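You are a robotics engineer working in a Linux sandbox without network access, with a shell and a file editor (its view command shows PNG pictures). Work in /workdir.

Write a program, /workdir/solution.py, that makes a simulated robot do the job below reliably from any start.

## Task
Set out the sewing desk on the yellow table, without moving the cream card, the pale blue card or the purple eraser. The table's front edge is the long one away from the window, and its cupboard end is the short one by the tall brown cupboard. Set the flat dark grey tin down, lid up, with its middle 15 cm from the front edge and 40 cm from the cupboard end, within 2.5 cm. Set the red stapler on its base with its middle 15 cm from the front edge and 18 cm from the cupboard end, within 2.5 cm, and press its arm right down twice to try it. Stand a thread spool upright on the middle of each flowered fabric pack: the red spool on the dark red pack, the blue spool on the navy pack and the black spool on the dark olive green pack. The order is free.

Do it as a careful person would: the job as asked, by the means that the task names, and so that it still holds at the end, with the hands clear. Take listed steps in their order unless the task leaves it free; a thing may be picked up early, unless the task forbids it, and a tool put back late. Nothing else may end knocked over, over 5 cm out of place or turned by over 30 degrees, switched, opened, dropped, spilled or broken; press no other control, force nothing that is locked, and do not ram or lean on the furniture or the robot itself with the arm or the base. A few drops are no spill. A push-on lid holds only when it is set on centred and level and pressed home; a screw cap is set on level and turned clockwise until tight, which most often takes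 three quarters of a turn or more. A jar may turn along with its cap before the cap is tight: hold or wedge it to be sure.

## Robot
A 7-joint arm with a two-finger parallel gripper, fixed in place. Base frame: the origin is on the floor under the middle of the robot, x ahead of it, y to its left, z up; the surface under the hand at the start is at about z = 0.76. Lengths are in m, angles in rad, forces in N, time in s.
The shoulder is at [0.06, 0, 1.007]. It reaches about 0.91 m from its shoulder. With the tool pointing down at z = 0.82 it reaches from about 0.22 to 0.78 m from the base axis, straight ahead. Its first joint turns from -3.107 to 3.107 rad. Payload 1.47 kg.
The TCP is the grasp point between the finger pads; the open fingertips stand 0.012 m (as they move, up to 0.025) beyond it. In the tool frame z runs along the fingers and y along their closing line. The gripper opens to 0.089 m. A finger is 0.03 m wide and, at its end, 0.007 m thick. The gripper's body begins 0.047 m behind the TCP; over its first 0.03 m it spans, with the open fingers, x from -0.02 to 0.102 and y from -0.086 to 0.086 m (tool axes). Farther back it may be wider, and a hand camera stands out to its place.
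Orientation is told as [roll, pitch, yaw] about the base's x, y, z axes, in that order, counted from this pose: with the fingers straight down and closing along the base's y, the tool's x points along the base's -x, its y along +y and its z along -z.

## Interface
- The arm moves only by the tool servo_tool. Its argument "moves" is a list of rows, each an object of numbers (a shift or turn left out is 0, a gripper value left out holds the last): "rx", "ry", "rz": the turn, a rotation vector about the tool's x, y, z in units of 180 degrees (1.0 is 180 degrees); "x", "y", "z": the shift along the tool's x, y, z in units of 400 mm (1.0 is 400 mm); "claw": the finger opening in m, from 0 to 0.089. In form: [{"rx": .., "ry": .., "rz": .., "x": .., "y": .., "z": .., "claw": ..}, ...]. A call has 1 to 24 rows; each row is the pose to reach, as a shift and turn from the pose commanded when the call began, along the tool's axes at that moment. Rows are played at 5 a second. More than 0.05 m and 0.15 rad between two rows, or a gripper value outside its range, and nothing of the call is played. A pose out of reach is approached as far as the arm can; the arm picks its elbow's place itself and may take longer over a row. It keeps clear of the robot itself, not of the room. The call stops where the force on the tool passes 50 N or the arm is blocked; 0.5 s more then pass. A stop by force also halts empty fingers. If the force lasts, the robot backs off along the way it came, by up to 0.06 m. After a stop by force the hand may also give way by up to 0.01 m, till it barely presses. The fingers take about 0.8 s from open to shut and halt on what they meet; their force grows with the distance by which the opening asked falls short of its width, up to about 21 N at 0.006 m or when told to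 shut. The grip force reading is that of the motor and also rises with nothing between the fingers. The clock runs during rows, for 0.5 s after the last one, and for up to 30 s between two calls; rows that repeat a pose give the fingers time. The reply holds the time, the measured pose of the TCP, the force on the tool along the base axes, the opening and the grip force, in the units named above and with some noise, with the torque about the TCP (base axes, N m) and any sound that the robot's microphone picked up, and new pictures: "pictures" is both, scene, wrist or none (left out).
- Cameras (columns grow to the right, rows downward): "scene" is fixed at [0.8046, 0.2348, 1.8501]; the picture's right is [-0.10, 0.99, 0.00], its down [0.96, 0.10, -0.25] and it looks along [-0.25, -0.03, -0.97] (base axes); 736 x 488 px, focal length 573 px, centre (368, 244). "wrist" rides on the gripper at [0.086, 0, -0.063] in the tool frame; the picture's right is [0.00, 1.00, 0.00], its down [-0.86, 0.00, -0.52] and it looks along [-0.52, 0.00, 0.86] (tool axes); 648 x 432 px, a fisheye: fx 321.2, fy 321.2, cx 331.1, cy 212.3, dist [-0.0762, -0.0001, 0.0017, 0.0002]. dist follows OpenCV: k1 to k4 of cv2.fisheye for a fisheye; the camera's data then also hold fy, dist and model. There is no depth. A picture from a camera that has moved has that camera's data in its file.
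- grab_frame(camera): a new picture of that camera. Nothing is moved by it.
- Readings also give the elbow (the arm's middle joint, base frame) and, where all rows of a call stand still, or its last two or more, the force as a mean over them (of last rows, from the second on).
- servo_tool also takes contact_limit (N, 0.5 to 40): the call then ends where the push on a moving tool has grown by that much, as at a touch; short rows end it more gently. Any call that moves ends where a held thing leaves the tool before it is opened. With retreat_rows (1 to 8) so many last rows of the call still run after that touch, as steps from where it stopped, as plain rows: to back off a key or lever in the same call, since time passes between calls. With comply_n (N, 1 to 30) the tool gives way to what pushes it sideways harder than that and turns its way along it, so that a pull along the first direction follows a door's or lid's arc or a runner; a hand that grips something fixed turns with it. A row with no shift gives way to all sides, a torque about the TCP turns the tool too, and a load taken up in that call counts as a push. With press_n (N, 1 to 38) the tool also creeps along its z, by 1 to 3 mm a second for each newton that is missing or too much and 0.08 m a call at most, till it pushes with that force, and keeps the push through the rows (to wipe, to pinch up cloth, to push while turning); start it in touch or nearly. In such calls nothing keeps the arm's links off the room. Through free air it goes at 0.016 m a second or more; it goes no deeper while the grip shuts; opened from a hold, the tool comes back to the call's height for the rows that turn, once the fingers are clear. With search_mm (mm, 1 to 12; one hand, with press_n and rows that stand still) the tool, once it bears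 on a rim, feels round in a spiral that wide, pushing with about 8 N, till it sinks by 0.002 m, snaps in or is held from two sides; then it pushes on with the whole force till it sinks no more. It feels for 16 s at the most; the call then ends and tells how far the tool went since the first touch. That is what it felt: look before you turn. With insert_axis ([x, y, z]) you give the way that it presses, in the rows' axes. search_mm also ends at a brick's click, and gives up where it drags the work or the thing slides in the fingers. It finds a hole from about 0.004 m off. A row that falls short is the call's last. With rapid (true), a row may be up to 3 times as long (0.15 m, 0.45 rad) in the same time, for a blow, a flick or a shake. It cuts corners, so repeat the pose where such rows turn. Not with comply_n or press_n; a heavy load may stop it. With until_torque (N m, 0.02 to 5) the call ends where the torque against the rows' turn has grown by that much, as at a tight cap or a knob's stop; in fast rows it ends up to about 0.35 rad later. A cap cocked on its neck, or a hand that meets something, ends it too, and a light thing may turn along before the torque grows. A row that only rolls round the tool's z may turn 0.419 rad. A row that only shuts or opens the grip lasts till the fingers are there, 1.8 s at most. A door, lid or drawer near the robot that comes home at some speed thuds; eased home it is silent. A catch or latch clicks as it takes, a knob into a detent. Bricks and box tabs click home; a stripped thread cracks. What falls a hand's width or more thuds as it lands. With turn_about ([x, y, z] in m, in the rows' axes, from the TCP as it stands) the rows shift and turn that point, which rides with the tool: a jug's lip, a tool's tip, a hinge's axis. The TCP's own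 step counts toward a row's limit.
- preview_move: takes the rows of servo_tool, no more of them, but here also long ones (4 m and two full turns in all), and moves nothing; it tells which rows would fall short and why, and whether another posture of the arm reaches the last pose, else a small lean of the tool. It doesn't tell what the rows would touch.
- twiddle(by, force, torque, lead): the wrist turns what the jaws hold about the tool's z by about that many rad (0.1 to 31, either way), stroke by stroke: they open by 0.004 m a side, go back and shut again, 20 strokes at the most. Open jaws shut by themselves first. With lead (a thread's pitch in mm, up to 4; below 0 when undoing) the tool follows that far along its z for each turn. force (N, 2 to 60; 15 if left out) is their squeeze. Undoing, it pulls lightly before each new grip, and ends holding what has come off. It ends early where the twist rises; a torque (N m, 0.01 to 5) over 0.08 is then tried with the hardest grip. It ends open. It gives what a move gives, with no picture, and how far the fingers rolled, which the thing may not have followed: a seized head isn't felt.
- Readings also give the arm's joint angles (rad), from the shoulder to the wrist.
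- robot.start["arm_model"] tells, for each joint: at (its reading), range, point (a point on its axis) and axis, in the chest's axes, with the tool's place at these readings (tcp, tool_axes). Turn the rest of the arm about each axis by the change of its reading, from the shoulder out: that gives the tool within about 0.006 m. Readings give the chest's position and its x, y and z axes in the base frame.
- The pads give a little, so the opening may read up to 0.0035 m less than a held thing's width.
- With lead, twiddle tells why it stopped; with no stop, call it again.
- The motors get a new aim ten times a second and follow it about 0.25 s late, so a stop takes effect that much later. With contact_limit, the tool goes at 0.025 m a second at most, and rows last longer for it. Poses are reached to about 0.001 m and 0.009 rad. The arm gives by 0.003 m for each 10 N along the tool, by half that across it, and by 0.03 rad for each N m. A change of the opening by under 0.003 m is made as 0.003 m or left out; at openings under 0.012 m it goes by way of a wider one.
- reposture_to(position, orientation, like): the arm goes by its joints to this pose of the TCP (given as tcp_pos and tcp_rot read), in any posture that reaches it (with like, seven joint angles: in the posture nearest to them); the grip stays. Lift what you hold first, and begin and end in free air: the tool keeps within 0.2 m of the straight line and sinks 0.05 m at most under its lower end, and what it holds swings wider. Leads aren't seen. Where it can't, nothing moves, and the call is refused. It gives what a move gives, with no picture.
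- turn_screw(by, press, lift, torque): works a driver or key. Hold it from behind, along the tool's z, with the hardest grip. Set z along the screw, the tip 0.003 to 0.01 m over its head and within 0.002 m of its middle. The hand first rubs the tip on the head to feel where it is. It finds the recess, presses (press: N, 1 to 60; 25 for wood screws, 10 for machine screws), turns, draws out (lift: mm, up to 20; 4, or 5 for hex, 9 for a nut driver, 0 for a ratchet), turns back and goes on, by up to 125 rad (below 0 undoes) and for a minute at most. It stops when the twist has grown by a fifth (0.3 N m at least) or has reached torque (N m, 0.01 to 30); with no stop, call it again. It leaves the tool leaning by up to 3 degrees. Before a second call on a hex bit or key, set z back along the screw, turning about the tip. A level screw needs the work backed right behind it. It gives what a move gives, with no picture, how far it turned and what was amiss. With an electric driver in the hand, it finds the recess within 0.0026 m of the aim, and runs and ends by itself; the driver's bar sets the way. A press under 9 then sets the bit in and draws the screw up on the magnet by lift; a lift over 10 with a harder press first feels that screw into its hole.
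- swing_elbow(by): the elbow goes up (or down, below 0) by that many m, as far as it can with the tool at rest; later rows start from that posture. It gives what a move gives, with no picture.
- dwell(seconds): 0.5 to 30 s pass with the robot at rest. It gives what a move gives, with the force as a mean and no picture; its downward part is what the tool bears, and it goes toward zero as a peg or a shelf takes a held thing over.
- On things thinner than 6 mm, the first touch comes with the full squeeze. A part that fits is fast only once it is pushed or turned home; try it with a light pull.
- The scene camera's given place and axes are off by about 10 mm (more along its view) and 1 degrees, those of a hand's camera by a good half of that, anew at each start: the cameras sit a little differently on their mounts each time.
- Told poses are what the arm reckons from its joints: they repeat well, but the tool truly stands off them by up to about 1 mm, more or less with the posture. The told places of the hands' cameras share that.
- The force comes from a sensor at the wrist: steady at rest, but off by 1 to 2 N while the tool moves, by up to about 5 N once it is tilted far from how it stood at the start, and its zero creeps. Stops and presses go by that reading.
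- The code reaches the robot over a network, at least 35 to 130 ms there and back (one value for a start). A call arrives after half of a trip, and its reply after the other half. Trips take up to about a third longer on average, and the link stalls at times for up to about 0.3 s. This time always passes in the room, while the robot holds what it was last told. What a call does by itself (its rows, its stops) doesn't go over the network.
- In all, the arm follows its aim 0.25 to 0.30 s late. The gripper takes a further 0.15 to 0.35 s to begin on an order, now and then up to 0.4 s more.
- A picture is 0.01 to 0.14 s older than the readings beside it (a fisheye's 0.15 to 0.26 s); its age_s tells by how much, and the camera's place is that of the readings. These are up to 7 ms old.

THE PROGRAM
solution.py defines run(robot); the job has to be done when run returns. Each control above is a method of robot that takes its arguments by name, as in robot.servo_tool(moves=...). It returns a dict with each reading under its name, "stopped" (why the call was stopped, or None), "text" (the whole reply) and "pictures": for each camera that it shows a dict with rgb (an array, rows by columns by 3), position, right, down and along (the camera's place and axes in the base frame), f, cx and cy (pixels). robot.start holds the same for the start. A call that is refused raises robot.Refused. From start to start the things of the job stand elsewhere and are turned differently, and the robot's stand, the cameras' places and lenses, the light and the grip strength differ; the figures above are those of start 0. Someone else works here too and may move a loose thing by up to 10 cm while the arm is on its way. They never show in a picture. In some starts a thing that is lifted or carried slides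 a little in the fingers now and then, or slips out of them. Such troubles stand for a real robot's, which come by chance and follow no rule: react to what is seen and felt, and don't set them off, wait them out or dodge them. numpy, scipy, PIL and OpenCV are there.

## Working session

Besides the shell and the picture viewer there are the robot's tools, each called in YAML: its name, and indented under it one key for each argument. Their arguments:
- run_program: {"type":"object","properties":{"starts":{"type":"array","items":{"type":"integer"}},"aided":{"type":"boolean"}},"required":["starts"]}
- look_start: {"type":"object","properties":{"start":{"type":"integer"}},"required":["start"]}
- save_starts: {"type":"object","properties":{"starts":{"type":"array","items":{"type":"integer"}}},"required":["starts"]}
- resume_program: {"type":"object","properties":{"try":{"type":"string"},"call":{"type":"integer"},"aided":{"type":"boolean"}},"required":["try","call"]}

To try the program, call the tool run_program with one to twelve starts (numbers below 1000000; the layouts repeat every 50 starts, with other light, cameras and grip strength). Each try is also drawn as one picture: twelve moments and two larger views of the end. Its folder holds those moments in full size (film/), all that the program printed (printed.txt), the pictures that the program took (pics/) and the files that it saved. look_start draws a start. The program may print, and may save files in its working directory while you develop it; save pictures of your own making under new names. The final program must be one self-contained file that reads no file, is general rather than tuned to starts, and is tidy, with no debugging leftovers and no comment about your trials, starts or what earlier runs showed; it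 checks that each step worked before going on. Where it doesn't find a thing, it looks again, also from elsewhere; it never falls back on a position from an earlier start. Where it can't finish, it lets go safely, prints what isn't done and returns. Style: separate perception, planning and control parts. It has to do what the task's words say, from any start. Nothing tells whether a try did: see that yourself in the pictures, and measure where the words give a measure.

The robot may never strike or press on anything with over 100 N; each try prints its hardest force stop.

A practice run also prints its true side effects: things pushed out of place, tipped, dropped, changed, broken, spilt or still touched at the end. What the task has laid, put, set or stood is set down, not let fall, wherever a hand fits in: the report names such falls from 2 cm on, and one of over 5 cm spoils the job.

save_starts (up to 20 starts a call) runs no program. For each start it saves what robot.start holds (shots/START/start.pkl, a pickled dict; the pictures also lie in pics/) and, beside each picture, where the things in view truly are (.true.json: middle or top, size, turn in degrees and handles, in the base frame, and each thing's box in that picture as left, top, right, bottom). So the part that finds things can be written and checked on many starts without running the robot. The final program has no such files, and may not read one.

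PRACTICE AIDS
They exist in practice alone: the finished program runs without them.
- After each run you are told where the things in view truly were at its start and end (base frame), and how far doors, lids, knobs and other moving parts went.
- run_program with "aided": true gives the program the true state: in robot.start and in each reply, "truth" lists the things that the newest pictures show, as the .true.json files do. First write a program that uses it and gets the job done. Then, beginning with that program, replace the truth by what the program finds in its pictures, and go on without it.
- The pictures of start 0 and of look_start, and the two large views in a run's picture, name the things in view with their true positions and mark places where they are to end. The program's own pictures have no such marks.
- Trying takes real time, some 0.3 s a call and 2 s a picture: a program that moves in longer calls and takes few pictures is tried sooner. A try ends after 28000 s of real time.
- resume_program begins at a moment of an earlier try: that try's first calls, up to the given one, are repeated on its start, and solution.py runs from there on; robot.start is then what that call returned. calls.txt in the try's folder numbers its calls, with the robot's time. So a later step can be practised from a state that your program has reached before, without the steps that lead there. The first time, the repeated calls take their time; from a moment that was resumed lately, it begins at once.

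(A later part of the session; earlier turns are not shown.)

```bash
cd /workdir && cat parts/a_head.py parts/b_view.py
```

```text
"""Sets out the sewing desk: the tin, the stapler (tried twice) and three spools on their fabric packs.

Parts: geometry, perception (pictures -> things), planning (things -> poses and paths),
control (poses -> robot calls) and the job that ties them together. Base frame, metres, radians.
"""
import itertools
from collections import Counter
from contextlib import suppress
from dataclasses import dataclass, replace
from functools import cached_property

import cv2
import numpy as np
from scipy import ndimage
from scipy.optimize import least_squares
from scipy.spatial.transform import Rotation

TABLE_Z = 0.76
SHOULDER = np.array([0.06, 0.0, 1.007])
UP = np.array([0.0, 0.0, 1.0])


# ======================================================================================
# Geometry
# ======================================================================================

FINGERS_DOWN = np.diag([-1.0, 1.0, -1.0])


def wrap(angle):
    return (angle + np.pi) % (2 * np.pi) - np.pi


def unit(vector):
    return vector / (np.linalg.norm(vector, axis=-1, keepdims=True) + 1e-12)


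def direction(angle):
    return np.array([np.cos(angle), np.sin(angle), 0.0])


def bearing(vector):
    return float(np.arctan2(vector[1], vector[0]))


def at_height(point, z):
    return np.array([point[0], point[1], z])


def gap(a, b):
    """Distance between two points as seen from above."""
    return float(np.hypot(a[0] - b[0], a[1] - b[1]))


def turn(rotation_vector):
    return cv2.Rodrigues(np.asarray(rotation_vector, float))[0]


@dataclass(frozen=True)
class Pose:
    """A tool pose. The hand camera is on the side of `heading`; a positive `tilt` points the
    fingers that way and raises the camera; `lean` tips the tool along its closing line."""
    point: np.ndarray
    heading: float
    tilt: float = 0.0
    lean: float = 0.0

    @staticmethod
    def read(reading):
        roll, pitch, yaw = reading["tcp_rot"]
        return Pose(np.array(reading["tcp_pos"], float), wrap(yaw + np.pi), pitch, roll)

    @property
    def angles(self):
        return [float(self.lean), float(self.tilt), float(wrap(self.heading - np.pi))]

    @cached_property
    def axes(self):
        return Rotation.from_euler("xyz", self.angles).as_matrix() @ FINGERS_DOWN

    @property
    def twist(self):
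        """Heading counted from straight outwards; the last joint cannot pass through +-pi."""
        return wrap(self.heading - bearing(self.point))

    def to_base(self, points):
        return self.point + np.asarray(points, float) @ self.axes.T

    def at(self, point):
        return Pose(np.asarray(point, float), self.heading, self.tilt, self.lean)

    def raised(self, height):
        return self.at(self.point + height * UP)

    def backed(self, distance):
        return self.at(self.point - distance * self.axes[:, 2])

    def rows_to(self, other):
        """How many rows it takes at full speed to get to the other pose."""
        swing = np.hypot(self.toward(other, 1.0).heading - self.heading,
                         abs(other.tilt - self.tilt) + abs(other.lean - self.lean))
        return max(np.linalg.norm(other.point - self.point) / 0.045, swing / 0.135)

    def toward(self, other, share):
        point = self.point + share * (other.point - self.point)
        span = self.twist - other.twist - wrap(bearing(other.point) - bearing(self.point))
        return Pose(point, self.heading - share * span,
                    self.tilt + share * (other.tilt - self.tilt),
                    self.lean + share * (other.lean - self.lean))


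class Joints:
    """The arm's kinematics. The arm follows the tool with the least motion of its joints."""

    def __init__(self, start):
        model, chest = start["arm_model"], np.array(start["chest axes"], float)
        self.zero, (self.low, self.high) = np.array(model["at"]), np.array(model["range"]).T
        self.points = start["chest position"] + np.vstack([model["point"], model["tcp"]]) @ chest
        self.axes = unit(np.vstack([model["axis"], model["tool_axes"]])) @ chest

    def place(self, angles):
        """A point on each joint and the TCP; each joint's axis and the tool's three."""
        points, axes = self.points.copy(), self.axes.copy()
        for k in reversed(range(7)):
            rotation = turn(axes[k] * (angles[k] - self.zero[k])).T
            points[k + 1:] = points[k] + (points[k + 1:] - points[k]) @ rotation
            axes[k + 1:] = axes[k + 1:] @ rotation
        return points, axes

    def toward(self, angles, pose):
        """The angles after one step to the pose, and how far off the tool was before it."""
        points, axes = self.place(angles)
        error = np.append(pose.point - points[7], cv2.Rodrigues(pose.axes @ axes[7:])[0])
        jacobian = np.hstack([np.cross(axes[:7], points[7] - points[:7]), axes[:7]])
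        step = jacobian @ np.linalg.solve(jacobian.T @ jacobian + 1e-4 * np.eye(6), error)
        return angles + step * 0.25 / max(np.abs(step).max(), 0.25), np.linalg.norm(error[:3])

    def fresh(self, pose):
        """The angles for a pose near the robot, with the elbow up and the wrist unwound."""
        angles = np.array([bearing(pose.point), -0.8, 0.0, 2.3, 0.0, 1.2, -pose.twist])
        for _ in range(15):
            angles, _ = self.toward(angles, pose)
        return angles


@dataclass(frozen=True)
class Table:
    """The table's frame: u runs in from the front edge, v along it from the cupboard end."""
    corner: np.ndarray
    angle: float

    @cached_property
    def axes(self):
        return np.array([direction(self.angle), direction(self.angle + np.pi / 2), UP])

    def to_base(self, uvh):
        return self.corner + np.asarray(uvh, float) @ self.axes

    def from_base(self, points):
        return (np.asarray(points, float) - self.corner) @ self.axes.T

    def grid(self, u_range, v_range, step, height=0.0):
        u, v = np.meshgrid(np.arange(*u_range, step), np.arange(*v_range, step), indexing="ij")
        return self.to_base(np.stack([u, v, np.full_like(u, height)], -1))


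def block(x, y, z):
    """The corners of a box that spans the given ranges."""
    return np.array(list(itertools.product(x, y, z)), float)


def fingertip_reach(opening):
    """How far the fingertips stand beyond the TCP."""
    return float(np.interp(opening, [0.0, 0.03, 0.06, 0.07, 0.089], [0.0245, 0.0248, 0.021, 0.018, 0.012]))


def finger_parts(opening):
    """Convex parts of both fingers in the tool frame."""
    tip, pad = fingertip_reach(opening), opening / 2
    finger = np.vstack([block((-0.015, 0.015), (pad, pad + 0.007), [tip]),
                        block((-0.015, 0.015), (pad, pad + 0.018), [tip - 0.042])])
    knuckle = np.vstack([block((-0.016, 0.016), (pad, pad + 0.018), [tip - 0.04]),
                         block((-0.02, 0.02), (pad - 0.004, pad + 0.04), (tip - 0.056, -0.06))])
    return [part * [1, side, 1] for part in (finger, knuckle) for side in (1, -1)]

# ======================================================================================
# Perception: pictures, the table and the cameras' true mounting
# ======================================================================================

CLOTH_TINT = np.array([-0.135, -0.77])      # log(G/R) and log(B/G) of the cloth in white light
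SHADES = HIDDEN, CLOTH, WHITE, GREY, DIM, RED, PINK, BLUE, PURPLE, OTHER, MAROON = range(11)
CLOTH_OVERHANG = 0.0025                     # the hem stands this far out from the front edge
WORK_U, WORK_V = (-0.04, 0.72), (-0.04, 1.12)


def tint_of(rgb):
    logs = np.log(rgb + 2.0)
    return np.stack([logs[..., 1] - logs[..., 0], logs[..., 2] - logs[..., 1]], -1)


def shades_of(tint, light, clipped):
    """Sorts pixels by their tint and by their light, which is about 1.15 on the cloth."""
    green, blue = tint[..., 0], tint[..., 1]
    off_green, off_blue = np.abs(green - CLOTH_TINT[0]), np.abs(blue - CLOTH_TINT[1])
    neutral = (-0.15 < green) & (green < 0.08) & (-0.27 < blue) & (blue < 0.1)
    red, pink = green < 0.4 * np.minimum(blue, 0) - 0.3, (green < -0.1) & (blue > -0.25)
    rules = {
        CLOTH: (off_green < np.where(clipped, 0.16, 0.075)) & (off_blue < 0.32) & (light > 0.52),
        WHITE: neutral & (light > 0.85),
        GREY: neutral,
        PURPLE: (green < -0.1) & (blue > 0.2),
        BLUE: (green > -0.1) & (blue > 0.08) & (light < 0.9),
        MAROON: (red | pink) & (light < 0.62),
        RED: red,
        PINK: pink,
        DIM: (green > -0.35) & (light <= 0.52),
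    }
    return np.select(list(rules.values()), list(rules), OTHER).astype(np.uint8)


def disc(radius):
    return cv2.getStructuringElement(cv2.MORPH_ELLIPSE, (2 * radius + 1,) * 2)


def morph(mask, operation, radius):
    return cv2.morphologyEx(mask.astype(np.uint8), operation, disc(radius)) > 0


class View:
    """A picture with its camera model, its colours balanced and scaled on the cloth."""

    def __init__(self, picture, mount_error=np.zeros(6)):
        self.told_place = np.array(picture["position"], float)
        left, _, right = np.linalg.svd(np.array([picture[k] for k in ("right", "down", "along")], float).T)
        self.told_axes = left @ right
        self.focal = np.array([picture["f"], picture.get("fy", picture["f"])], float)
        self.centre = np.array([picture["cx"], picture["cy"]], float)
        self.fisheye = picture.get("model") == "fisheye"
        self.distortion = np.append(np.asarray(picture["dist"], float)[::-1], 1.0) if self.fisheye else None
        self.remount(mount_error)
        self._balance(np.asarray(picture["rgb"], np.float32))

    def remount(self, error):
        self.place = self.told_place + self.told_axes @ error[:3]
        self.axes = self.told_axes @ turn(error[3:])

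    def _balance(self, rgb):
        smooth = cv2.GaussianBlur(rgb, (0, 0), 0.8)
        tint = tint_of(smooth)
        cloth_tint, cloth = CLOTH_TINT, np.ones(rgb.shape[:2], bool)
        for spread in ((0.25, 0.3), (0.1, 0.2), (0.05, 0.15)):
            near = (np.abs(tint - cloth_tint) < spread).all(-1) & (smooth[..., 1] > 50)
            if near.sum() > 500:
                cloth, cloth_tint = near, np.median(tint[near], axis=0)
        cast = cloth_tint - CLOTH_TINT
        gains = np.exp([cast[0], 0.0, -cast[1]]) / np.median(smooth[..., 1][cloth])
        self.colour = (rgb * gains).astype(np.float32)
        self.shades = shades_of(tint - cast, (smooth * gains).max(-1), smooth[..., 0] > 245)
        self.size = np.array(rgb.shape[1::-1])
        if self.fisheye:
            rows, cols = np.indices(rgb.shape[:2])
            self.shades[np.hypot(cols - self.centre[0], rows - self.centre[1]) > 0.97 * self.focal[0]] = HIDDEN

    @property
    def cloth(self):
        return self.shades == CLOTH

    def hide(self, points, margin=3):
        """Marks what lies behind the convex hull of the points as not seen."""
        hull = cv2.convexHull(np.round(self.project(points)).astype(np.int32))
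        cv2.fillConvexPoly(self.shades, hull, HIDDEN)
        cv2.polylines(self.shades, [hull], True, HIDDEN, 2 * margin)

    def hide_robot(self, tool, opening, elbow):
        for part in finger_parts(opening):
            self.hide(tool.to_base(part), 8 if self.fisheye else 3)
        if self.fisheye:
            self.shades[int(self.centre[1] + 0.56 * self.focal[1]):] = HIDDEN
            return
        ball = 0.075 * unit(block((-1, 0, 1), (-1, 0, 1), (-1, 0, 1)))
        joints = [SHOULDER, elbow, tool.to_base([0, 0, -0.25]), tool.to_base([0.02, 0, -0.09])]
        for a, b in zip(joints, joints[1:]):
            self.hide(np.vstack([a + ball, b + ball]))

    def project(self, points):
        local = (points - self.place) @ self.axes
        if not self.fisheye:
            return self.centre + self.focal * local[..., :2] / np.maximum(local[..., 2:], 1e-3)
        radius = np.hypot(local[..., 0], local[..., 1]) + 1e-12
        angle = np.arctan2(radius, local[..., 2])
        bent = angle * np.polyval(self.distortion, np.minimum(angle, 1.6) ** 2)
        return self.centre + self.focal * local[..., :2] * (bent / radius)[..., None]

    def rays(self, pixels):
        flat = (np.asarray(pixels, float) - self.centre) / self.focal
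        if not self.fisheye:
            return unit(np.concatenate([flat, np.ones_like(flat[..., :1])], -1)) @ self.axes.T
        bent = np.linalg.norm(flat, axis=-1, keepdims=True) + 1e-12
        angle = bent
        for _ in range(6):
            angle = bent / np.polyval(self.distortion, angle ** 2)
        return np.concatenate([flat * np.sin(angle) / bent, np.cos(angle)], -1) @ self.axes.T

    def ground(self, pixels, z=TABLE_Z):
        rays = self.rays(pixels)
        return self.place + rays * ((z - self.place[2]) / np.minimum(rays[..., 2:], -0.05))

    def sample(self, image, points):
        """Values of `image` where the points show; zero outside the picture."""
        pixels = self.project(points).astype(np.float32)
        rows = pixels.reshape(-1, pixels.shape[-2], 2)
        values = cv2.remap(image.astype(np.float32, copy=False), rows, None, cv2.INTER_LINEAR)
        return values.reshape(pixels.shape[:-1] + image.shape[2:])

    def shades_at(self, points):
        pixels = self.project(points).astype(np.float32)
        rows = pixels.reshape(-1, pixels.shape[-2], 2)
        return cv2.remap(self.shades, rows, None, cv2.INTER_NEAREST).reshape(pixels.shape[:-1])

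    def steepness(self, points):
        """Sine of the angle at which the camera looks down on the points."""
        return unit(self.place - points)[..., 2]


def outline_of_cloth(view):
    """Points on the table's plane where the cloth ends within the picture."""
    cloth = morph(view.cloth, cv2.MORPH_OPEN, 3)
    contours = cv2.findContours(cloth.astype(np.uint8), cv2.RETR_EXTERNAL, cv2.CHAIN_APPROX_NONE)[0]
    pixels = [c[:, 0] for c in contours if cv2.contourArea(c) > 0.02 * cloth.size]
    if not pixels:
        return np.empty((0, 3))
    pixels = np.concatenate(pixels)
    points = view.ground(pixels[((pixels > 2) & (pixels < view.size - 3)).all(1)])
    return points[view.steepness(points) > 0.55]


def find_table(views):
    """The front edge is the straight bound of the cloth that faces the robot; seen from
    there, the cupboard end is the bound to the right. None if either doesn't show."""
    points = np.concatenate([outline_of_cloth(view) for view in views])
    if len(points) < 200:
        return None

    def bound(angle):
        depth = points @ direction(angle)
        counts, edges = np.histogram(depth, depth.min() + np.arange(0, 0.08, 0.004))
        counts = np.convolve(counts, [1, 1, 1], "same")
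        return edges[counts.argmax()] + 0.002, counts.max()

    fits = [(angle, *bound(angle), *bound(angle + np.pi / 2)) for angle in np.radians(np.arange(-90, 90, 0.5))]
    fits = [fit for fit in fits if fit[1] > 0.05 and fit[2] > 80 and fit[4] > 30]
    if not fits:
        return None
    angle, front, _, end, _ = max(fits, key=lambda fit: fit[2] + fit[4])
    return Table(front * direction(angle) + end * direction(angle + np.pi / 2) + TABLE_Z * UP, angle)


def edge_points(view, table, across):
    """Places (u, v) on the front edge (across=0) or the cupboard end (across=1)."""
    along = np.arange(0.05, (0.95, 0.32)[across], 0.004)
    offsets = np.arange(-0.035, 0.035, 0.0005)
    uvh = np.zeros((len(along), len(offsets), 3))
    uvh[..., across], uvh[..., 1 - across] = offsets, along[:, None]
    points = table.to_base(uvh)
    cloth = view.sample(view.cloth, points) > 0.5
    light = view.sample(view.colour[..., 1], points)
    inward = table.from_base(view.place)[across]
    found = []
    for row, steep in enumerate(view.steepness(points[:, len(offsets) // 2])):
        first = cloth[row].argmax()
        if steep < 0.7 or inward < 0 or not 12 < first < len(offsets) - 24 or not cloth[row, first:first + 24].all():
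            continue
        profile = light[row, first - 12:first + 12]
        outer, inner = profile[:4].mean(), profile[-6:].mean()
        if outer > 0.6 * inner:
            continue
        rise = np.clip((profile - outer) / (inner - outer), 0, 1)
        place = np.empty(2)
        place[across], place[1 - across] = offsets[first + 12] - 0.0005 * (rise.sum() + 0.5), along[row]
        found.append(place)
    return np.reshape(found, (-1, 2))


def refine_table(table, views):
    """Fits the two edges to calibrated close views. None if they show too little of one."""
    front, end = (np.concatenate([edge_points(view, table, k) for view in views]) for k in (0, 1))
    if len(front) < 60 or len(end) < 20:
        return None

    def misfit(x):
        return np.concatenate([front[:, 0] + x[2] * front[:, 1] - x[0], end[:, 1] - x[2] * end[:, 0] - x[1]])

    u, v, angle = least_squares(misfit, [np.median(front[:, 0]), np.median(end[:, 1]), 0.0],
                                loss="soft_l1", f_scale=0.0005).x
    return Table(table.to_base([u + CLOTH_OVERHANG, v, 0.0]), table.angle + angle)


def weave_matches(views, table, reach):
    """Pixel pairs that show the same spot of the cloth's weave in two views."""
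    step, half = 0.0015, 16
    grid = table.grid(WORK_U, WORK_V, step)
    weaves, bare = [], []
    for view in views:
        light = np.log(view.sample(view.colour[..., :2].sum(-1), grid) + 0.05)
        weaves.append(cv2.GaussianBlur(light, (0, 0), 1.0) - cv2.GaussianBlur(light, (0, 0), 4.0))
        cloth = view.sample(view.cloth, grid) * (view.steepness(grid) > 0.62)
        bare.append(cv2.blur(cloth.astype(np.float32), (2 * half + 8,) * 2) > 0.98)

    def peak(a, b, c):
        return 0.5 * (a - c) / (a - 2 * b + c - 1e-9)

    matches, wide = [], half + reach
    spots = list(itertools.product(*(range(wide, n - wide - 1, 24) for n in grid.shape[:2])))
    for i, j in itertools.combinations(range(len(views)), 2):
        here, there = [], []
        for a, b in spots:
            if not (bare[i][a, b] and bare[j][a, b]):
                continue
            scores = cv2.matchTemplate(weaves[j][a - wide:a + wide + 1, b - wide:b + wide + 1],
                                       weaves[i][a - half:a + half + 1, b - half:b + half + 1], cv2.TM_CCOEFF_NORMED)
            row, col = np.unravel_index(scores.argmax(), scores.shape)
            if scores[row, col] > 0.55 and 0 < min(row, col) and max(row, col) < 2 * reach:
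                shift = [row - reach + peak(*scores[row - 1:row + 2, col]),
                         col - reach + peak(*scores[row, col - 1:col + 2]), 0.0]
                here.append(grid[a, b])
                there.append(grid[a, b] + step * np.array(shift) @ table.axes)
        if here:
            matches.append((i, j, views[i].project(np.array(here)), views[j].project(np.array(there))))
    return matches


def calibrate(views, table):
    """Finds how both cameras truly sit, so that all views agree on the cloth, and corrects the views."""
    errors = np.zeros(12)
    likely = np.array([0.006] * 3 + [0.01] * 3 + [0.012] * 3 + [0.02] * 3)

    def remount(x):
        for view in views:
            view.remount(x[:6] if view.fisheye else x[6:])

    for reach in (26, 5):
        matches = weave_matches(views, table, reach)

        def misfit(x):
            remount(x)
            return np.concatenate([1000 * (views[i].ground(a) - views[j].ground(b))[:, :2].ravel()
                                   for i, j, a, b in matches] + [x / likely])

        errors = least_squares(misfit, errors, loss="soft_l1", f_scale=0.5, x_scale=0.01).x
        remount(errors)
    return {"wrist": errors[:6], "scene": errors[6:]}
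```

```bash
cd /workdir && cat parts/c_things.py
```

```text
# ======================================================================================
# Perception: the things, found by laying their shapes over the pictures
# ======================================================================================

SPOOL_RADIUS, SPOOL_HEIGHT = 0.014, 0.043
FOUND = 0.26            # the agreement from which a fit is believed


def oblong(x_range, y_range):
    return block(x_range, y_range, [0])[[0, 1, 3, 2], :2]


def circle(radius):
    return np.array([radius * direction(angle)[:2] for angle in np.linspace(0, 2 * np.pi, 16, endpoint=False)])


def prism(outline, *heights):
    """Points round a convex outline at the given heights, close enough to follow a fisheye's curves."""
    outline = np.asarray(outline, float)
    rim = np.vstack([np.linspace(a, b, int(gap(a, b) / 0.03) + 1, endpoint=False)
                     for a, b in zip(outline, np.roll(outline, -1, axis=0))])
    return np.vstack([np.column_stack([rim, np.full(len(rim), z)]) for z in heights])


@dataclass(frozen=True)
class Part:
    """A convex piece of a shape, with the shades that it shows and those that it may show."""
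    points: np.ndarray
    weight: float
    shows: tuple
    may_show: tuple = ()

    @property
    def main(self):
        return self.weight >= 0.3 and bool(self.shows)

    @cached_property
    def liking(self):
        liking = np.full(len(SHADES), -1.0)
        liking[[HIDDEN, *self.may_show]], liking[list(self.shows)] = 0.0, 1.0
        return liking


def all_but(*shades):
    return tuple(shade for shade in SHADES if shade not in shades)


def surround(points, margin, weight=0.35):
    """The band round a thing, where the cloth should show again."""
    return Part(points + margin * np.sign(points - points.mean(0)) * [1, 1, 0], weight, (CLOTH,), (OTHER, WHITE))


@dataclass(frozen=True, eq=False)
class Shape:
    """The surround, then the parts from the lowest up, about the middle of the foot; x is the long way."""
    name: str
    parts: list
    top: float
    turns: float = 2 * np.pi
    lying: bool = False

    @cached_property
    def points(self):
        return np.vstack([part.points for part in self.parts[1:]])

    @cached_property
    def extent(self):
        """Half the length, half the width and the height that the thing may take up."""
        return np.abs(self.points).max(0) + (0.012 if "pack" in self.name else 0.001)


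def tin_shape():
    tin = np.vstack([prism(oblong((-0.06, 0.06), (-0.0285, 0.0285)), 0.0),
                     prism(oblong((-0.063, 0.063), (-0.032, 0.032)), 0.024, 0.033)])
    return Shape("tin", [surround(tin, 0.009, 0.5), Part(tin, 0.5, (GREY, DIM), (WHITE, OTHER))], 0.033, np.pi)


def stapler_shape():
    """The head, which is the higher end, is at +x."""
    sections = [(0.065, 0.014, 0.043, 0.055), (0.05, 0.0175, 0.041, 0.054),
                (0.0, 0.0175, 0.034, 0.051), (-0.07, 0.014, 0.025, 0.0405)]
    arm = np.vstack([block([x], (-half, half), (low, high)) for x, half, low, high in sections])
    base = prism(oblong((-0.074, 0.074), (-0.018, 0.018)), 0.0, 0.008)
    return Shape("stapler", [surround(np.vstack([base, arm]), 0.008, 0.2),
                             Part(np.vstack([base, arm]), 0.25, (GREY, DIM), all_but(RED)),
                             Part(arm, 0.55, (RED, PINK, MAROON), (WHITE, GREY))], 0.048)


def eraser_shape():
    rubber = prism(oblong((-0.03, 0.03), (-0.01, 0.01)), 0.0, 0.012)
    sleeve = prism(oblong((-0.03, 0.009), (-0.01, 0.01)), 0.0, 0.012)
    return Shape("eraser", [surround(rubber, 0.008, 0.2),
                            Part(rubber, 0.25, (WHITE,), (GREY, OTHER, PINK)),
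                            Part(sleeve, 0.55, (PURPLE,), (PINK, WHITE, GREY, RED, MAROON, OTHER))], 0.012)


def spool_shapes(name, thread):
    """A spool that stands and one that lies."""
    def drum(radius, *heights):
        return prism(circle(radius), *heights)

    def laid(points):
        return np.column_stack([points[:, 2] - SPOOL_HEIGHT / 2, points[:, 1], points[:, 0] + SPOOL_RADIUS])

    foot, head = drum(0.0135, 0.0, 0.003), drum(0.0135, 0.04, SPOOL_HEIGHT)
    pale, dull, not_white = (OTHER, PINK), (OTHER, GREY, DIM), all_but(WHITE)
    standing = [Part(drum(0.021, SPOOL_HEIGHT), 0.5, (), not_white),
                Part(foot, 0.05, (WHITE, GREY), (*pale, DIM)),
                Part(drum(0.0115, 0.003, 0.04), 0.35, thread, dull),
                Part(head, 0.5, (WHITE,), (*pale, GREY)),
                Part(drum(0.0025, SPOOL_HEIGHT), 0.1, all_but(HIDDEN, CLOTH, WHITE), (WHITE,))]
    lying = [Part(laid(drum(0.021, -0.008, 0.051)), 0.5, (), not_white),
             Part(laid(foot), 0.25, (WHITE,), pale), Part(laid(head), 0.25, (WHITE,), pale),
             Part(laid(drum(0.0115, 0.007, 0.036)), 0.5, thread, dull)]
    return [Shape(name, standing, SPOOL_HEIGHT, 0.0), Shape(name, lying, SPOOL_RADIUS, np.pi, lying=True)]


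def pack_shape(name, outline, label, shade):
    """The folded fabric and the price label, in mm from the middle of the clear sleeve."""
    fabric = prism(np.array(outline) / 1000, 0.008)
    return Shape(name, [surround(fabric, 0.008, 0.3),
                        Part(fabric, 0.55, (shade,), all_but(CLOTH)),
                        Part(prism(oblong(*label) / 1000, 0.008), 0.15, (WHITE,), (OTHER, GREY, BLUE, PINK))], 0.008)


SHAPES = {
    "tin": [tin_shape()],
    "stapler": [stapler_shape()],
    "eraser": [eraser_shape()],
    "red spool": spool_shapes("red spool", (RED, MAROON)),
    "blue spool": spool_shapes("blue spool", (BLUE,)),
    "black spool": spool_shapes("black spool", (DIM, GREY)),
    "red pack": [pack_shape("red pack", [(-50, 63), (33, 58), (45, -66), (-43, -65)],
                            ((-23, 6), (24, 52)), MAROON)],
    "navy pack": [pack_shape("navy pack", [(-60, 57), (54, 58), (66, -42), (63, -74), (-45, -62), (-59, -9)],
                             ((-39, -9), (27, 46)), BLUE)],
    "olive pack": [pack_shape("olive pack", [(-57, 9), (6, 29), (58, 25), (56, -62), (-44, -62)],
                              ((-33, -5), (-27, -4)), DIM)],
}


@dataclass(frozen=True)
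class Thing:
    """A shape at a place, which is the middle of its foot."""
    shape: Shape
    place: np.ndarray
    yaw: float = 0.0

    def to_base(self, points):
        return self.place + np.asarray(points, float) @ turn(self.yaw * UP).T

    def from_base(self, points):
        return (np.asarray(points, float) - self.place) @ turn(self.yaw * UP)

    @property
    def points(self):
        return self.to_base(self.shape.points)

    def distance(self, points):
        """How far the points are from the box round the thing; below 0 inside it."""
        local = self.from_base(points)
        beyond = np.concatenate([np.abs(local[..., :2]), local[..., 2:]], -1) - self.shape.extent
        return np.linalg.norm(np.maximum(beyond, 0), axis=-1) + np.minimum(beyond.max(-1), 0)

    def shifted(self, change):
        return Thing(self.shape, self.place + change[:3], self.yaw + change[3])


def overlay(thing, view):
    """Counts, part by part, the pixels of each shade that the thing would cover."""
    parts = thing.shape.parts
    pixels = view.project(thing.to_base(np.vstack([part.points for part in parts]))).clip(-300, 1100)
    low, high = np.floor(pixels.min(0)).astype(int), np.ceil(pixels.max(0)).astype(int) + 1
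    canvas = np.zeros((high - low)[::-1], np.uint8)
    corners = np.round((pixels - low) * 16).astype(np.int32)
    for number, piece in enumerate(np.split(corners, np.cumsum([len(part.points) for part in parts])[:-1]), 1):
        cv2.fillConvexPoly(canvas, cv2.convexHull(piece), number * len(SHADES), shift=4)
    first, last = np.clip(low, 0, view.size), np.clip(high, 0, view.size)
    (x0, y0), (x1, y1) = first - low, last - low
    if (last > first).all():
        canvas[y0:y1, x0:x1] += view.shades[first[1]:last[1], first[0]:last[0]]
    counts = np.bincount(canvas.ravel(), minlength=(len(parts) + 1) * len(SHADES))
    return counts.reshape(-1, len(SHADES))[1:]


def seen_share(thing, view):
    if view.steepness(thing.place) < 0.45 and gap(view.place, thing.place) > 0.15:
        return 0.0
    counts = overlay(thing, view)[1:].sum(0)
    return 1.0 - counts[HIDDEN] / max(counts.sum(), 1)


def has_left(thing, view):
    """Whether the view shows bare cloth where the thing is believed to be."""
    counts = overlay(thing, view)[1:].sum(0)
    return view.steepness(thing.place) > 0.6 and counts[CLOTH] > 0.2 * counts.sum()


def coverage(thing, views):
    return sum(counts / max(counts.sum(), 1) for counts in (overlay(thing, view) for view in views)) / len(views)


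def likeness(thing, views):
    """A measure that is highest where the thing lies right over its pictures."""
    return sum(part.weight * part.liking @ counts / (counts.sum() + 0.002)
               for part, counts in zip(thing.shape.parts, coverage(thing, views)))


def agreement(thing, views):
    """How well the pictures bear the thing out, from -1 to 1: the weighted mean over the parts
    that are seen, but not much more than the worst of the main parts."""
    mean, weights, worst = 0.0, 1e-6, 1.0
    for part, counts in zip(thing.shape.parts, coverage(thing, views)):
        seen = counts.sum() - counts[HIDDEN]
        if seen > (0.04 if part.main else 0.0):
            score = part.liking @ counts / seen
            mean += part.weight * score
            weights += part.weight * bool(part.shows)
            worst = min(worst, score) if part.main else worst
    return min(mean / weights, worst + 0.1)


def fit(thing, views, heights=None, least_seen=0.6):
    """Shifts and turns the thing till it agrees best with the views that show it; `heights` is
    the range in which its foot may rise or sink. Returns it with its agreement."""
    views = [view for view in views if seen_share(thing, view) > least_seen]
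    if not views:
        return thing, -1.0
    moves = [np.eye(4)[0], np.eye(4)[1]]
    if thing.shape.turns:
        moves.append(np.eye(4)[3] / np.abs(thing.shape.points[:, :2]).max())
    if heights:
        sight = np.mean([(view.place - thing.place) / (view.place - thing.place)[2] for view in views], axis=0)
        moves.append(np.append(sight, 0.0))
    best, step = likeness(thing, views), 0.004
    for _ in range(40):
        before = best
        for move, sign in itertools.product(moves, (1, -1)):
            trial = thing.shifted(sign * step * move)
            if heights and not heights[0] <= trial.place[2] <= heights[1]:
                continue
            score = likeness(trial, views)
            if score > best:
                thing, best = trial, score
        if best == before:
            step /= 2
            if step < 0.0004:
                break
    return thing, agreement(thing, views)


class Plan:
    """The table from above: how often the views show each shade at a spot and a height."""
    STEP = 0.003

    def __init__(self, table, views):
        self.table, self.views, self.layers = table, views, {}

    def layer(self, height):
        if height not in self.layers:
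            grid = self.table.grid(WORK_U, WORK_V, self.STEP, height)
            votes = sum(np.eye(len(SHADES), dtype=np.float32)[view.shades_at(grid) * (view.steepness(grid) > 0.5)]
                        for view in self.views)
            self.layers[height] = votes / (votes[..., 1:].sum(-1, keepdims=True) + 0.2)
        return self.layers[height]

    def spots(self):
        return self.table.grid(WORK_U, WORK_V, self.STEP)

    def on_cloth(self, shape):
        """Spots on the table with a fair share of bare cloth round such a shape."""
        width = int((2 * np.abs(shape.points[:, :2]).max() + 0.05) / self.STEP)
        inside = (self.table.from_base(self.spots())[..., :2] > 0).all(-1)
        return inside & (cv2.blur(self.layer(0.0)[..., CLOTH], (width, width)) > 0.2)

    def around(self, points, radius):
        near = np.zeros(self.spots().shape[:2], bool)
        for point in points:
            near |= np.linalg.norm((self.spots() - point)[..., :2], axis=-1) < radius
        return near

    def proposals(self, shape, foot, region, count):
        """The places in the region and the turns at which the shape's view from above matches best."""
        layer = self.layer(round(foot + shape.top, 3))
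        likes = [layer @ part.liking.astype(np.float32) for part in shape.parts]
        half = int(max(np.linalg.norm(part.points[:, :2], axis=1).max() for part in shape.parts) / self.STEP) + 1
        yaws = np.arange(0, shape.turns or 0.1, np.pi / 12)
        scores = np.zeros((len(yaws), *layer.shape[:2]), np.float32)
        for score, yaw in zip(scores, yaws):
            canvas = np.zeros((2 * half + 1,) * 2, np.uint8)
            for number, part in enumerate(shape.parts, 1):
                cells = Thing(shape, np.zeros(3), yaw).to_base(part.points)[:, 1::-1] / self.STEP + half
                cv2.fillConvexPoly(canvas, cv2.convexHull(np.round(cells).astype(np.int32)), number)
            worst = 1.0
            for number, (part, like) in enumerate(zip(shape.parts, likes), 1):
                kernel = np.float32(canvas == number)
                if kernel.sum() > 8:
                    match = cv2.filter2D(like, -1, kernel / kernel.sum(), borderType=cv2.BORDER_CONSTANT)
                    score += part.weight * match
                    worst = np.minimum(worst, match) if part.main else worst
            score += np.minimum(worst, 0.25)
        best, found = np.where(region, scores.max(0), -9.0), []
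        while len(found) < count and best.max() > -9.0:
            row, col = np.unravel_index(best.argmax(), best.shape)
            place = self.table.to_base([WORK_U[0] + row * self.STEP, WORK_V[0] + col * self.STEP, foot])
            found.append(Thing(shape, place, self.table.angle + yaws[scores[:, row, col].argmax()]))
            cv2.circle(best, (int(col), int(row)), 8, -9.0, -1)
        return found


def heights_of(shape):
    """The range of heights at which the foot of such a thing may rest."""
    if "spool" in shape.name:
        return TABLE_Z - 0.001, TABLE_Z + 0.03
    return (TABLE_Z - 0.004, TABLE_Z + 0.01) if "pack" in shape.name else None


def candidates(name, plan, supports=(), believed=None):
    """The best fits of a thing anywhere on the table, each with its agreement. A spool is also
    sought higher up, round the `supports`."""
    rough = [believed] if believed else []
    for shape in SHAPES[name]:
        if "spool" in name:
            rough += plan.proposals(shape, 0.0, plan.on_cloth(shape), 5)
            rough += plan.proposals(shape, 0.014, plan.around(supports, 0.09), 5)
        else:
            rough += plan.proposals(shape, 0.0, plan.on_cloth(shape), 3)
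    if name == "stapler":
        rough += [thing.shifted([0, 0, 0, np.pi]) for thing in rough]
    views = plan.views
    rough.sort(key=lambda thing: -agreement(thing, [v for v in views if seen_share(thing, v) > 0.6] or views))
    return [fit(thing, views, heights=heights_of(thing.shape)) for thing in rough[:4]]


def find_things(plan, believed, near=()):
    """All known things that the views show, by name. Each spot goes to the thing that fits it best.
    A spool may stand on a pack, or on anything flat `near` the given points."""
    found = {}

    def settle(names, supports=()):
        fits = [each for name in names for each in candidates(name, plan, supports, believed.get(name))]
        taken = []
        for thing, score in sorted(fits, key=lambda each: -each[1]):
            apart = all(gap(thing.place, other) > (0.02 if supports else 0.04) for other in taken)
            if score > FOUND and apart and thing.shape.name not in found:
                found[thing.shape.name] = thing
                taken.append(thing.place)

    settle([name for name in SHAPES if "spool" not in name])
    packs = [thing.place for name, thing in found.items() if "pack" in name]
    settle([name for name in SHAPES if "spool" in name], [*packs, *near, plan.table.corner])
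    return found


# ======================================================================================
# Perception: whatever else stands on the table
# ======================================================================================

def silhouette(points, view):
    mask = np.zeros(view.shades.shape, np.uint8)
    corners = np.round(view.project(points).clip(-300, 1100)).astype(np.int32)
    return cv2.fillConvexPoly(mask, cv2.convexHull(corners), 1) > 0


def clear_pixels(view, things):
    """Pixels that show the cloth or one of the known things, with nothing in front."""
    known, whole = np.zeros((2, *view.shades.shape), bool)
    for thing in things:
        if view.steepness(thing.place) > 0.3:
            outline = silhouette(thing.to_base(thing.shape.parts[0].points), view) | silhouette(thing.points, view)
            known |= outline
            if "pack" not in thing.shape.name and agreement(thing, [view]) > FOUND:
                whole |= outline & (view.shades != HIDDEN)
    known = morph(known, cv2.MORPH_DILATE, 3)
    dark = np.isin(view.shades, (DIM, RED, MAROON, BLUE, PURPLE))
    clear = view.cloth | whole | (known & dark)
    glints = known & ~morph(morph(~clear, cv2.MORPH_OPEN, 3), cv2.MORPH_DILATE, 2)
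    clear = morph(clear | glints, cv2.MORPH_OPEN, 2)
    patches, count = ndimage.label(~clear & (view.shades != HIDDEN))
    explained = ndimage.mean(known, patches, np.arange(count + 1)) > 0.6
    specks = np.bincount(patches.ravel()) < 40
    return clear | (patches > 0) & (specks[patches] | explained[patches] & known)


class Clutter:
    """The space over the table through which no view sees clearly: all that is not a known thing."""
    STEP, HEIGHT, FLAT, OVERHANG = 0.008, 0.32, 0.012, 10

    def __init__(self, table, views, things):
        self.table = table
        clears = [clear_pixels(view, things) for view in views]
        floor = table.grid(WORK_U, WORK_V, self.STEP)
        self.covered = ~self._seen_through(views, clears, floor)
        self.covered[table.from_base(floor)[..., 0] < 0.004] = False
        flat = self._flat_patches(views, clears, floor)
        clears = [morph(clear, cv2.MORPH_ERODE, 3 if view.fisheye else 2) for view, clear in zip(views, clears)]
        standing = self.covered & ~flat
        reach = morph(standing, cv2.MORPH_DILATE, self.OVERHANG)
        layers = []
        for height in np.arange(0, self.HEIGHT, self.STEP):
            held_up = ndimage.binary_dilation(standing, np.ones((3, 3))) & reach
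            standing = held_up & ~self._seen_through(views, clears, floor + height * UP)
            layers.append(standing | (flat & (height <= self.FLAT)))
        self.filled = np.stack(layers, -1)
        self.distances = ndimage.distance_transform_edt(np.pad(~self.filled, [(0, 0), (0, 0), (0, 20)],
                                                               constant_values=True)) * self.STEP

    @staticmethod
    def _seen_through(views, clears, points):
        return np.any([view.sample(clear, points) > 0.5 for view, clear in zip(views, clears)], axis=0)

    def _flat_patches(self, views, clears, floor):
        """Patches, such as cards, that hide no cloth round them from any side. Marks them as clear."""
        patches, count = ndimage.label(self.covered)
        flat = np.zeros_like(self.covered)
        for patch in (patches == number for number in range(1, count + 1)):
            band = morph(patch, cv2.MORPH_DILATE, 3) & ~morph(self.covered, cv2.MORPH_DILATE, 1)
            band = floor[band & (self.table.from_base(floor)[..., 0] > 0.004)][None]
            if not band.size or patch.sum() * self.STEP ** 2 > 0.035:
                continue
            shares = {}
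            for index, (view, clear) in enumerate(zip(views, clears)):
                if (view.shades_at(band) != HIDDEN).mean() > 0.9 and view.steepness(band).mean() > 0.55:
                    shares[index] = view.sample(clear | (view.shades == HIDDEN), band).mean()
            if len(shares) >= 2 and np.percentile(list(shares.values()), 25) > 0.8:
                flat |= patch
                for index in (index for index, share in shares.items() if share > 0.8):
                    clears[index] |= silhouette(floor[morph(patch, cv2.MORPH_DILATE, 1)], views[index])
        return flat

    def distance(self, points):
        cells = (self.table.from_base(points) - [WORK_U[0], WORK_V[0], 0.0]) / self.STEP
        outside = np.maximum(-cells[..., 0], 0) * self.STEP
        return outside + ndimage.map_coordinates(self.distances, np.moveaxis(cells, -1, 0), order=1, mode="nearest")


@dataclass
class Scene:
    """What is believed to be on the table."""
    table: Table
    things: dict
    clutter: Clutter

    def distance(self, points, but):
        """How far the points are from the nearest known thing, leaving out those named."""
        return np.min([np.ones(points.shape[:-1])]
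                      + [thing.distance(points) for name, thing in self.things.items() if name not in but], axis=0)
```

```bash
cd /workdir && cat parts/d_plan.py
```

```text
# ======================================================================================
# Planning
# ======================================================================================

TABLE_GOALS = {"stapler": (0.15, 0.18, 0.0), "tin": (0.15, 0.40, 0.0)}
PACK_GOALS = {"red spool": "red pack", "black spool": "olive pack", "blue spool": "navy pack"}
ORDER = ("red spool", "stapler", "tin", "black spool", "blue spool")
LEEWAY = 0.021          # how far from its goal a thing may be set to keep off another
PACK_TOP = 0.013
HOVER, CLEAR = 0.05, 0.1     # how far back along the fingers the hand takes a close look, and is clear
REST_Z = TABLE_Z + 0.38
OPEN = 0.089
LINK_RADIUS = 0.06

# Places of the hand camera in the table's frame, with the hand's heading in that frame and its tilt.
LOOKOUTS = [((0.13, 0.15, 0.40), -0.3, 0.45), ((0.36, 0.33, 0.46), 0.0, 0.54), ((0.56, 0.35, 0.45), -0.1, 0.7),
            ((0.48, 0.56, 0.40), 0.3, 0.56), ((0.36, 0.80, 0.40), 0.7, 0.6), ((0.14, 0.66, 0.38), 1.9, 0.2),
            ((0.18, 0.42, 0.38), -1.2, 0.1)]
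CLOSER_LOOKOUTS = [((0.20, 0.28, 0.34), 0.3, 0.5), ((0.36, 0.46, 0.32), -0.6, 0.4), ((0.50, 0.62, 0.32), 0.2, 0.6),
                   ((0.30, 0.62, 0.32), 1.0, 0.4), ((0.16, 0.84, 0.34), 1.0, 0.5)]


@dataclass(frozen=True)
class Grip:
    """The TCP's height over the foot, the opening to come with, the width held, the weight, the tilts to choose from."""
    height: float
    opening: float
    width: float
    weight: float
    tilts: tuple

    def drop(self, tilt):
        """How far the lowest corner of the fingers is below the TCP."""
        return fingertip_reach(self.width) * np.cos(tilt) + 0.015 * abs(np.sin(tilt))

    def pose(self, foot, heading, tilt):
        return Pose(foot + max(self.height, self.drop(tilt) + 0.004) * UP, heading, tilt)


SPOOL_GRIP = Grip(0.038, 0.054, 0.027, 0.1, (-0.25, 0.0, 0.2, 0.4, 0.55, 0.7, 0.85, 1.0))
GRIPS = {"tin": Grip(0.022, OPEN, 0.0705, 1.3, (0.0, 0.15, 0.3, 0.45)),
         "stapler": Grip(0.042, 0.064, 0.035, 2.4, (0.0, 0.2, 0.4)),
         **dict.fromkeys(PACK_GOALS, SPOOL_GRIP)}


@dataclass(frozen=True)
class Transfer:
    """Where the hand takes a thing, where it lets go, what the thing then is, and what speaks against it."""
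    pick: Pose
    place: Pose
    result: Thing
    cost: float


def lookout_pose(table, lookout):
    place, heading, tilt = lookout
    pose = Pose(np.zeros(3), table.angle + heading, tilt)
    return pose.at(table.to_base(place) - pose.to_base([0.086, 0.0, -0.063]))


def over(pose):
    """The pose, raised to where the hand is over all the things of the job."""
    return pose.at(at_height(pose.point, max(pose.point[2], TABLE_Z + 0.15)))


def rest_pose(pose):
    """A pose high up and near the robot, on the side of the given one, where the arm may change its posture."""
    return Pose(at_height(0.38 * direction(bearing(pose.point)), REST_Z), pose.heading, min(pose.tilt, 0.45))


def hand_balls(opening):
    """Balls (x, y, z, radius) in the tool frame that stand for the fingers, the camera and the wrist."""
    tip, pad = fingertip_reach(opening), opening / 2
    side = [(x, pad + 0.0035, tip - 0.0036, 0.0036) for x in (-0.0115, 0.0, 0.0115)]
    side += [(x, pad + out, tip - up, radius) for x in (-0.009, 0.009)
             for out, up, radius in ((0.004, 0.016, 0.006), (0.007, 0.03, 0.008))]
    side += [(0.0, pad + 0.012, tip - 0.052, 0.018), (0.0, pad + 0.018, -0.062, 0.025),
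             (0.0, 0.022, -0.097, 0.045), (0.0, 0.015, -0.14, 0.047), (0.082, 0.008, -0.068, 0.025)]
    middle = [(0.045, 0.0, -0.085, 0.03), (0.08, 0.0, -0.1, 0.028)] + [(0.0, 0.0, z, 0.05) for z in (-0.18, -0.22, -0.26)]
    return np.vstack([side, np.array(side) * [1, -1, 1, 1], middle])


def footprint(shape, spacing=0.014):
    """Points all over a shape's underside."""
    length, width, _ = shape.extent
    return block(*(np.linspace(-half, half, int(2 * half / spacing) + 2) for half in (length, width)), [0.0])


def load_balls(thing, pick):
    """The underside of a held thing in the tool frame, as low as it may hang after sliding a little."""
    points = (thing.to_base(footprint(thing.shape)) - 0.008 * UP - pick.point) @ pick.axes
    return np.column_stack([points, np.zeros(len(points))])


def forearm(tcps, pointing):
    """Points from the wrist toward the raised elbow, and the distance from the shoulder to the wrist."""
    back = tcps - 0.247 * pointing - SHOULDER
    wrist = back - 0.076 * unit(back - np.outer(back @ pointing, pointing))
    stretch = np.linalg.norm(wrist, axis=1, keepdims=True)
    out = wrist / stretch
    run = np.minimum((stretch ** 2 - 0.0346) / (2 * stretch), 0.297)
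    elbow = run * out + np.sqrt(0.298 ** 2 - run ** 2) * unit(UP - out[:, 2:] * out)
    return SHOULDER + np.stack([wrist + share * (elbow - wrist) for share in (0.0, 0.2, 0.4, 0.6)], 1), stretch[:, 0]


def shortfall(have, want):
    """0 with as much room as wanted, 1 with none, and growing steadily beyond."""
    lack = np.maximum(1 - have / want, 0)
    return np.where(lack < 1, lack ** 2, 2 * lack - 1)


def risks(scene, pose, shifts, balls, but=(), room=1.0):
    """What speaks against the pose, moved by each of the shifts; about 10 means a touch or no reach."""
    tcps = pose.point + shifts
    arm, stretch = forearm(tcps, pose.axes[:, 2])
    points = np.concatenate([tcps[:, None] + balls[:, :3] @ pose.axes.T, arm], axis=1)
    radii = np.append(balls[:, 3], [LINK_RADIUS] * arm.shape[1])
    over_table = points[..., 2] - TABLE_Z - radii
    return (10 * shortfall((scene.distance(points, but) - radii).min(1), 0.014 * room)
            + 3 * shortfall((scene.clutter.distance(points) - radii * np.where(radii > 0.02, 1.3, 1)).min(1), 0.02 * room)
            + 10 * shortfall(over_table[:, radii > 0.02].min(1), 0.02)
            + 10 * shortfall(0.64 - stretch, 0.035)
            + 10 * shortfall(np.hypot(*tcps[:, :2].T) - 0.21, 0.04))


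def pose_cost(scene, pose, opening, but):
    """The risk of coming to a pose and of leaving it, and how awkward it is for the wrist."""
    way = [pose, pose.raised(0.025), pose.backed(0.025), pose.backed(HOVER), pose.backed(CLEAR),
           pose.backed(CLEAR).raised(0.05)]
    risk = risks(scene, pose, [each.point - pose.point for each in way], hand_balls(opening), but).max()
    return risk + 0.1 * pose.twist ** 2 + 10 * shortfall(2.7 - abs(pose.twist), 0.6) + pose.tilt ** 2


def rehearse(scene, joints, pick, place):
    """What speaks against the postures that the arm would go through from rest to rest."""
    stops = [rest_pose(pick), over(pick.backed(CLEAR)), pick.backed(CLEAR), pick, pick.raised(0.03), place.raised(0.03),
             place, place.backed(CLEAR), over(place.backed(CLEAR)), rest_pose(place)]
    path, worst_miss = [joints.fresh(stops[0])], 0.0
    for start, end in zip(stops, stops[1:]):
        for share in np.linspace(0, 1, int(1.5 * start.rows_to(end)) + 2)[1:]:
            pose = start.toward(end, share)
            angles, miss = joints.toward(joints.toward(path[-1], pose)[0], pose)
            path.append(angles)
            worst_miss = max(worst_miss, miss)
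    path = np.array(path)
    arm = np.array([np.linspace(points[3], points[5], 5) for points, _ in map(joints.place, path[::3])])
    room = min(scene.distance(arm, ()).min(), scene.clutter.distance(arm).min()) - LINK_RADIUS
    return (3 * shortfall(np.minimum(path - joints.low, joints.high - path).min(), 0.2)
            + 3 * shortfall(0.5 - np.abs(np.diff(path, axis=0)).max(), 0.25)
            + 10 * shortfall(0.02 - worst_miss, 0.012) + 5 * shortfall(room, 0.03))


def best_transfer(scene, joints, options):
    """Rehearses the promising options, but only the first of those that are much alike."""
    best, tried = None, set()
    for option in sorted(options, key=lambda option: option.cost):
        if len(tried) == 120 or best and option.cost > best.cost - 0.1:
            break
        kind = option.pick.tilt, round(option.pick.twist / 0.3), round(option.place.twist / 0.3)
        if kind not in tried:
            tried.add(kind)
            option = replace(option, cost=option.cost + rehearse(scene, joints, option.pick, option.place))
            best = option if not best or option.cost < best.cost else best
    return best


def all_round(first=0.0, count=24):
    return first + np.arange(count) * 2 * np.pi / count


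def free_places(scene, shape, middle, yaws, radius, step):
    """For each yaw, the spot near `middle` at which the shape best keeps off other things, with its cost."""
    shifts = block(*[np.arange(-radius, radius + 1e-6, step)] * 2, [0.0])
    shifts = shifts[np.linalg.norm(shifts, axis=1) <= radius + 1e-6]
    for yaw in yaws:
        points = shifts[:, None] + Thing(shape, middle, yaw).to_base(footprint(shape, 0.009))
        costs = (0.6 * (np.linalg.norm(shifts, axis=1) / radius) ** 2
                 + 3 * shortfall(scene.distance(points, [shape.name]).min(1), 0.008) ** 0.5
                 + 1.0 * shortfall(scene.distance(points, [shape.name]).min(1), 0.025)
                 + 1.5 * shortfall(scene.clutter.distance(points).min(1), 0.016)
                 + 10 * shortfall(scene.table.from_base(points)[..., :2].min((1, 2)), 0.03))
        yield Thing(shape, middle + shifts[costs.argmin()], yaw), costs.min()


def goal_of(scene, name):
    """Where the middle of a thing's foot belongs."""
    if name in TABLE_GOALS:
        return scene.table.to_base(TABLE_GOALS[name])
    return scene.things[PACK_GOALS[name]].place + PACK_TOP * UP


def plan_transfer(scene, joints, name):
    """The best way to take an upright thing to its goal. It keeps its tilt, and so stays upright."""
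    thing, grip, goal = scene.things[name], GRIPS[name], goal_of(scene, name)
    but = [name] + [other for other, pack in scene.things.items()
                    if "pack" in other and pack.distance(thing.place) < -0.003]
    if name in TABLE_GOALS:
        beside = [yaw for other in scene.things.values() if gap(other.place, goal) < 0.1 for yaw in all_round(other.yaw, 4)]
        yaws = [*all_round(scene.table.angle), *beside]
        headings, spots = all_round(thing.yaw, 2), list(free_places(scene, thing.shape, goal, yaws, LEEWAY, 0.0015))
    else:
        headings, spots = all_round(), [(Thing(thing.shape, goal, yaw), 0.0) for yaw in all_round()]
    options = []
    for tilt in grip.tilts:
        picks = [grip.pose(thing.place, heading, tilt) for heading in headings]
        places = [grip.pose(spot.place, spot.yaw, tilt) for spot, _ in spots]
        pick_costs = [pose_cost(scene, pick, grip.opening, but) for pick in picks]
        place_costs = [pose_cost(scene, place, grip.opening, [name, PACK_GOALS.get(name)]) + cost
                       for place, (_, cost) in zip(places, spots)]
        for (pick, first), (place, second) in itertools.product(zip(picks, pick_costs), zip(places, place_costs)):
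            result = Thing(thing.shape, place.point - (pick.point - thing.place), thing.yaw + place.heading - pick.heading)
            options.append(Transfer(pick, place, result, first + second + (0.05 + tilt ** 4) * abs(place.twist - pick.twist)))
    return best_transfer(scene, joints, options)


def plan_stand_up(scene, joints, name):
    """The best way to take a lying spool, tip it by a quarter turn and stand it on bare cloth."""
    spool, upright = scene.things[name], SHAPES[name][0]
    middle = spool.place + SPOOL_RADIUS * UP
    but = [name] + [other for other, pack in scene.things.items() if "pack" in other and pack.distance(spool.place) < 0]
    spots = [next(free_places(scene, upright, at_height(near, TABLE_Z), [0.0], 0.06, 0.01))
             for near in spool.place + 0.09 * np.array([np.zeros(3), *map(direction, all_round(0.0, 6))])]
    options = []
    for tilt, heading in itertools.product((-0.4, -0.55), all_round(spool.yaw, 2)):
        pick = Pose(spool.place + (SPOOL_GRIP.drop(tilt) + 0.002) * UP + 0.012 * direction(heading), heading, tilt)
        in_hand, first = (middle - pick.point) @ pick.axes, pose_cost(scene, pick, SPOOL_GRIP.opening, but)
        for (spot, cost), turned in itertools.product(spots, all_round(0.0, 16)):
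            place = Pose(np.zeros(3), turned, tilt + np.pi / 2)
            place = place.at(spot.place + SPOOL_HEIGHT / 2 * UP - place.to_base(in_hand))
            cost += pose_cost(scene, place, SPOOL_GRIP.opening, [name]) + 3 * gap(spot.place, spool.place)
            options.append(Transfer(pick, place, spot, first + cost + 0.05 * abs(place.twist - pick.twist)))
    return best_transfer(scene, joints, options)


def plan_press(scene, name, spot):
    """The best pose to press down on a spot of a thing with shut fingers."""
    thing = scene.things[name]
    poses = [Pose(thing.to_base(spot) + fingertip_reach(0.0) * UP, heading) for heading in all_round(thing.yaw, 4)]
    return min(poses, key=lambda pose: pose_cost(scene, pose, 0.0, [name]))


def plan_route(scene, start, end, balls, lifts, lift_costs, but=(), room=1.0):
    """Poses from above `start` to above `end`: the line or bend, and the lifts along it, of least cost."""
    line = (end.point - start.point) * [1, 1, 0]
    across = np.cross(UP, unit(line))
    bends = [(0.5, 0.0)] + [(at, side * by) for at in (0.25, 0.5, 0.75) for by in (0.04, 0.09, 0.15) for side in (1, -1)]
    swing = abs(start.toward(end, 1.0).heading - start.heading) + abs(end.tilt - start.tilt)
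    best = np.inf, None
    for at, by in bends if np.linalg.norm(line) > 0.06 else bends[:1]:
        length = np.hypot(at * np.linalg.norm(line), by) + np.hypot((1 - at) * np.linalg.norm(line), by)
        shares = np.linspace(0, 1, int(max(length / 0.016, swing / 0.15)) + 2)
        poses = [start.toward(end, share) for share in shares]
        poses = [pose.at(pose.point + aside * across) for pose, aside in zip(poses, np.interp(shares, [0, at, 1], [0, by, 0]))]
        costs = np.array([risks(scene, pose, np.outer(lifts, UP), balls, but, room) + lift_costs for pose in poses])
        chosen = ndimage.maximum_filter1d(costs.argmin(1), 3)
        costs = costs[np.arange(len(poses)), chosen]
        total = costs.max() + (costs.mean() + 2) * length / 0.3
        if total < best[0]:
            best = total, [pose.raised(lifts[k]) for pose, k in zip(poses, chosen)]
    return best[1]


def plan_carry(scene, thing, pick, place):
    """Keeps a held thing low, so that it would not fall far."""
    lifts = np.append(np.arange(0.022, 0.08, 0.005), np.arange(0.09, 0.2, 0.02))
    balls = np.vstack([hand_balls(GRIPS[thing.shape.name].width), load_balls(thing, pick)])
    return plan_route(scene, pick, place, balls, lifts, (lifts / 0.04) ** 2 + 1.5 * (lifts > 0.045), [thing.shape.name])


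def plan_travel(scene, start, end, opening):
    """Takes the empty hand well over everything."""
    lifts = np.arange(0.0, 0.34, 0.03)
    return plan_route(scene, over(start), over(end), hand_balls(opening), lifts, 3 * lifts, room=2.5)
```

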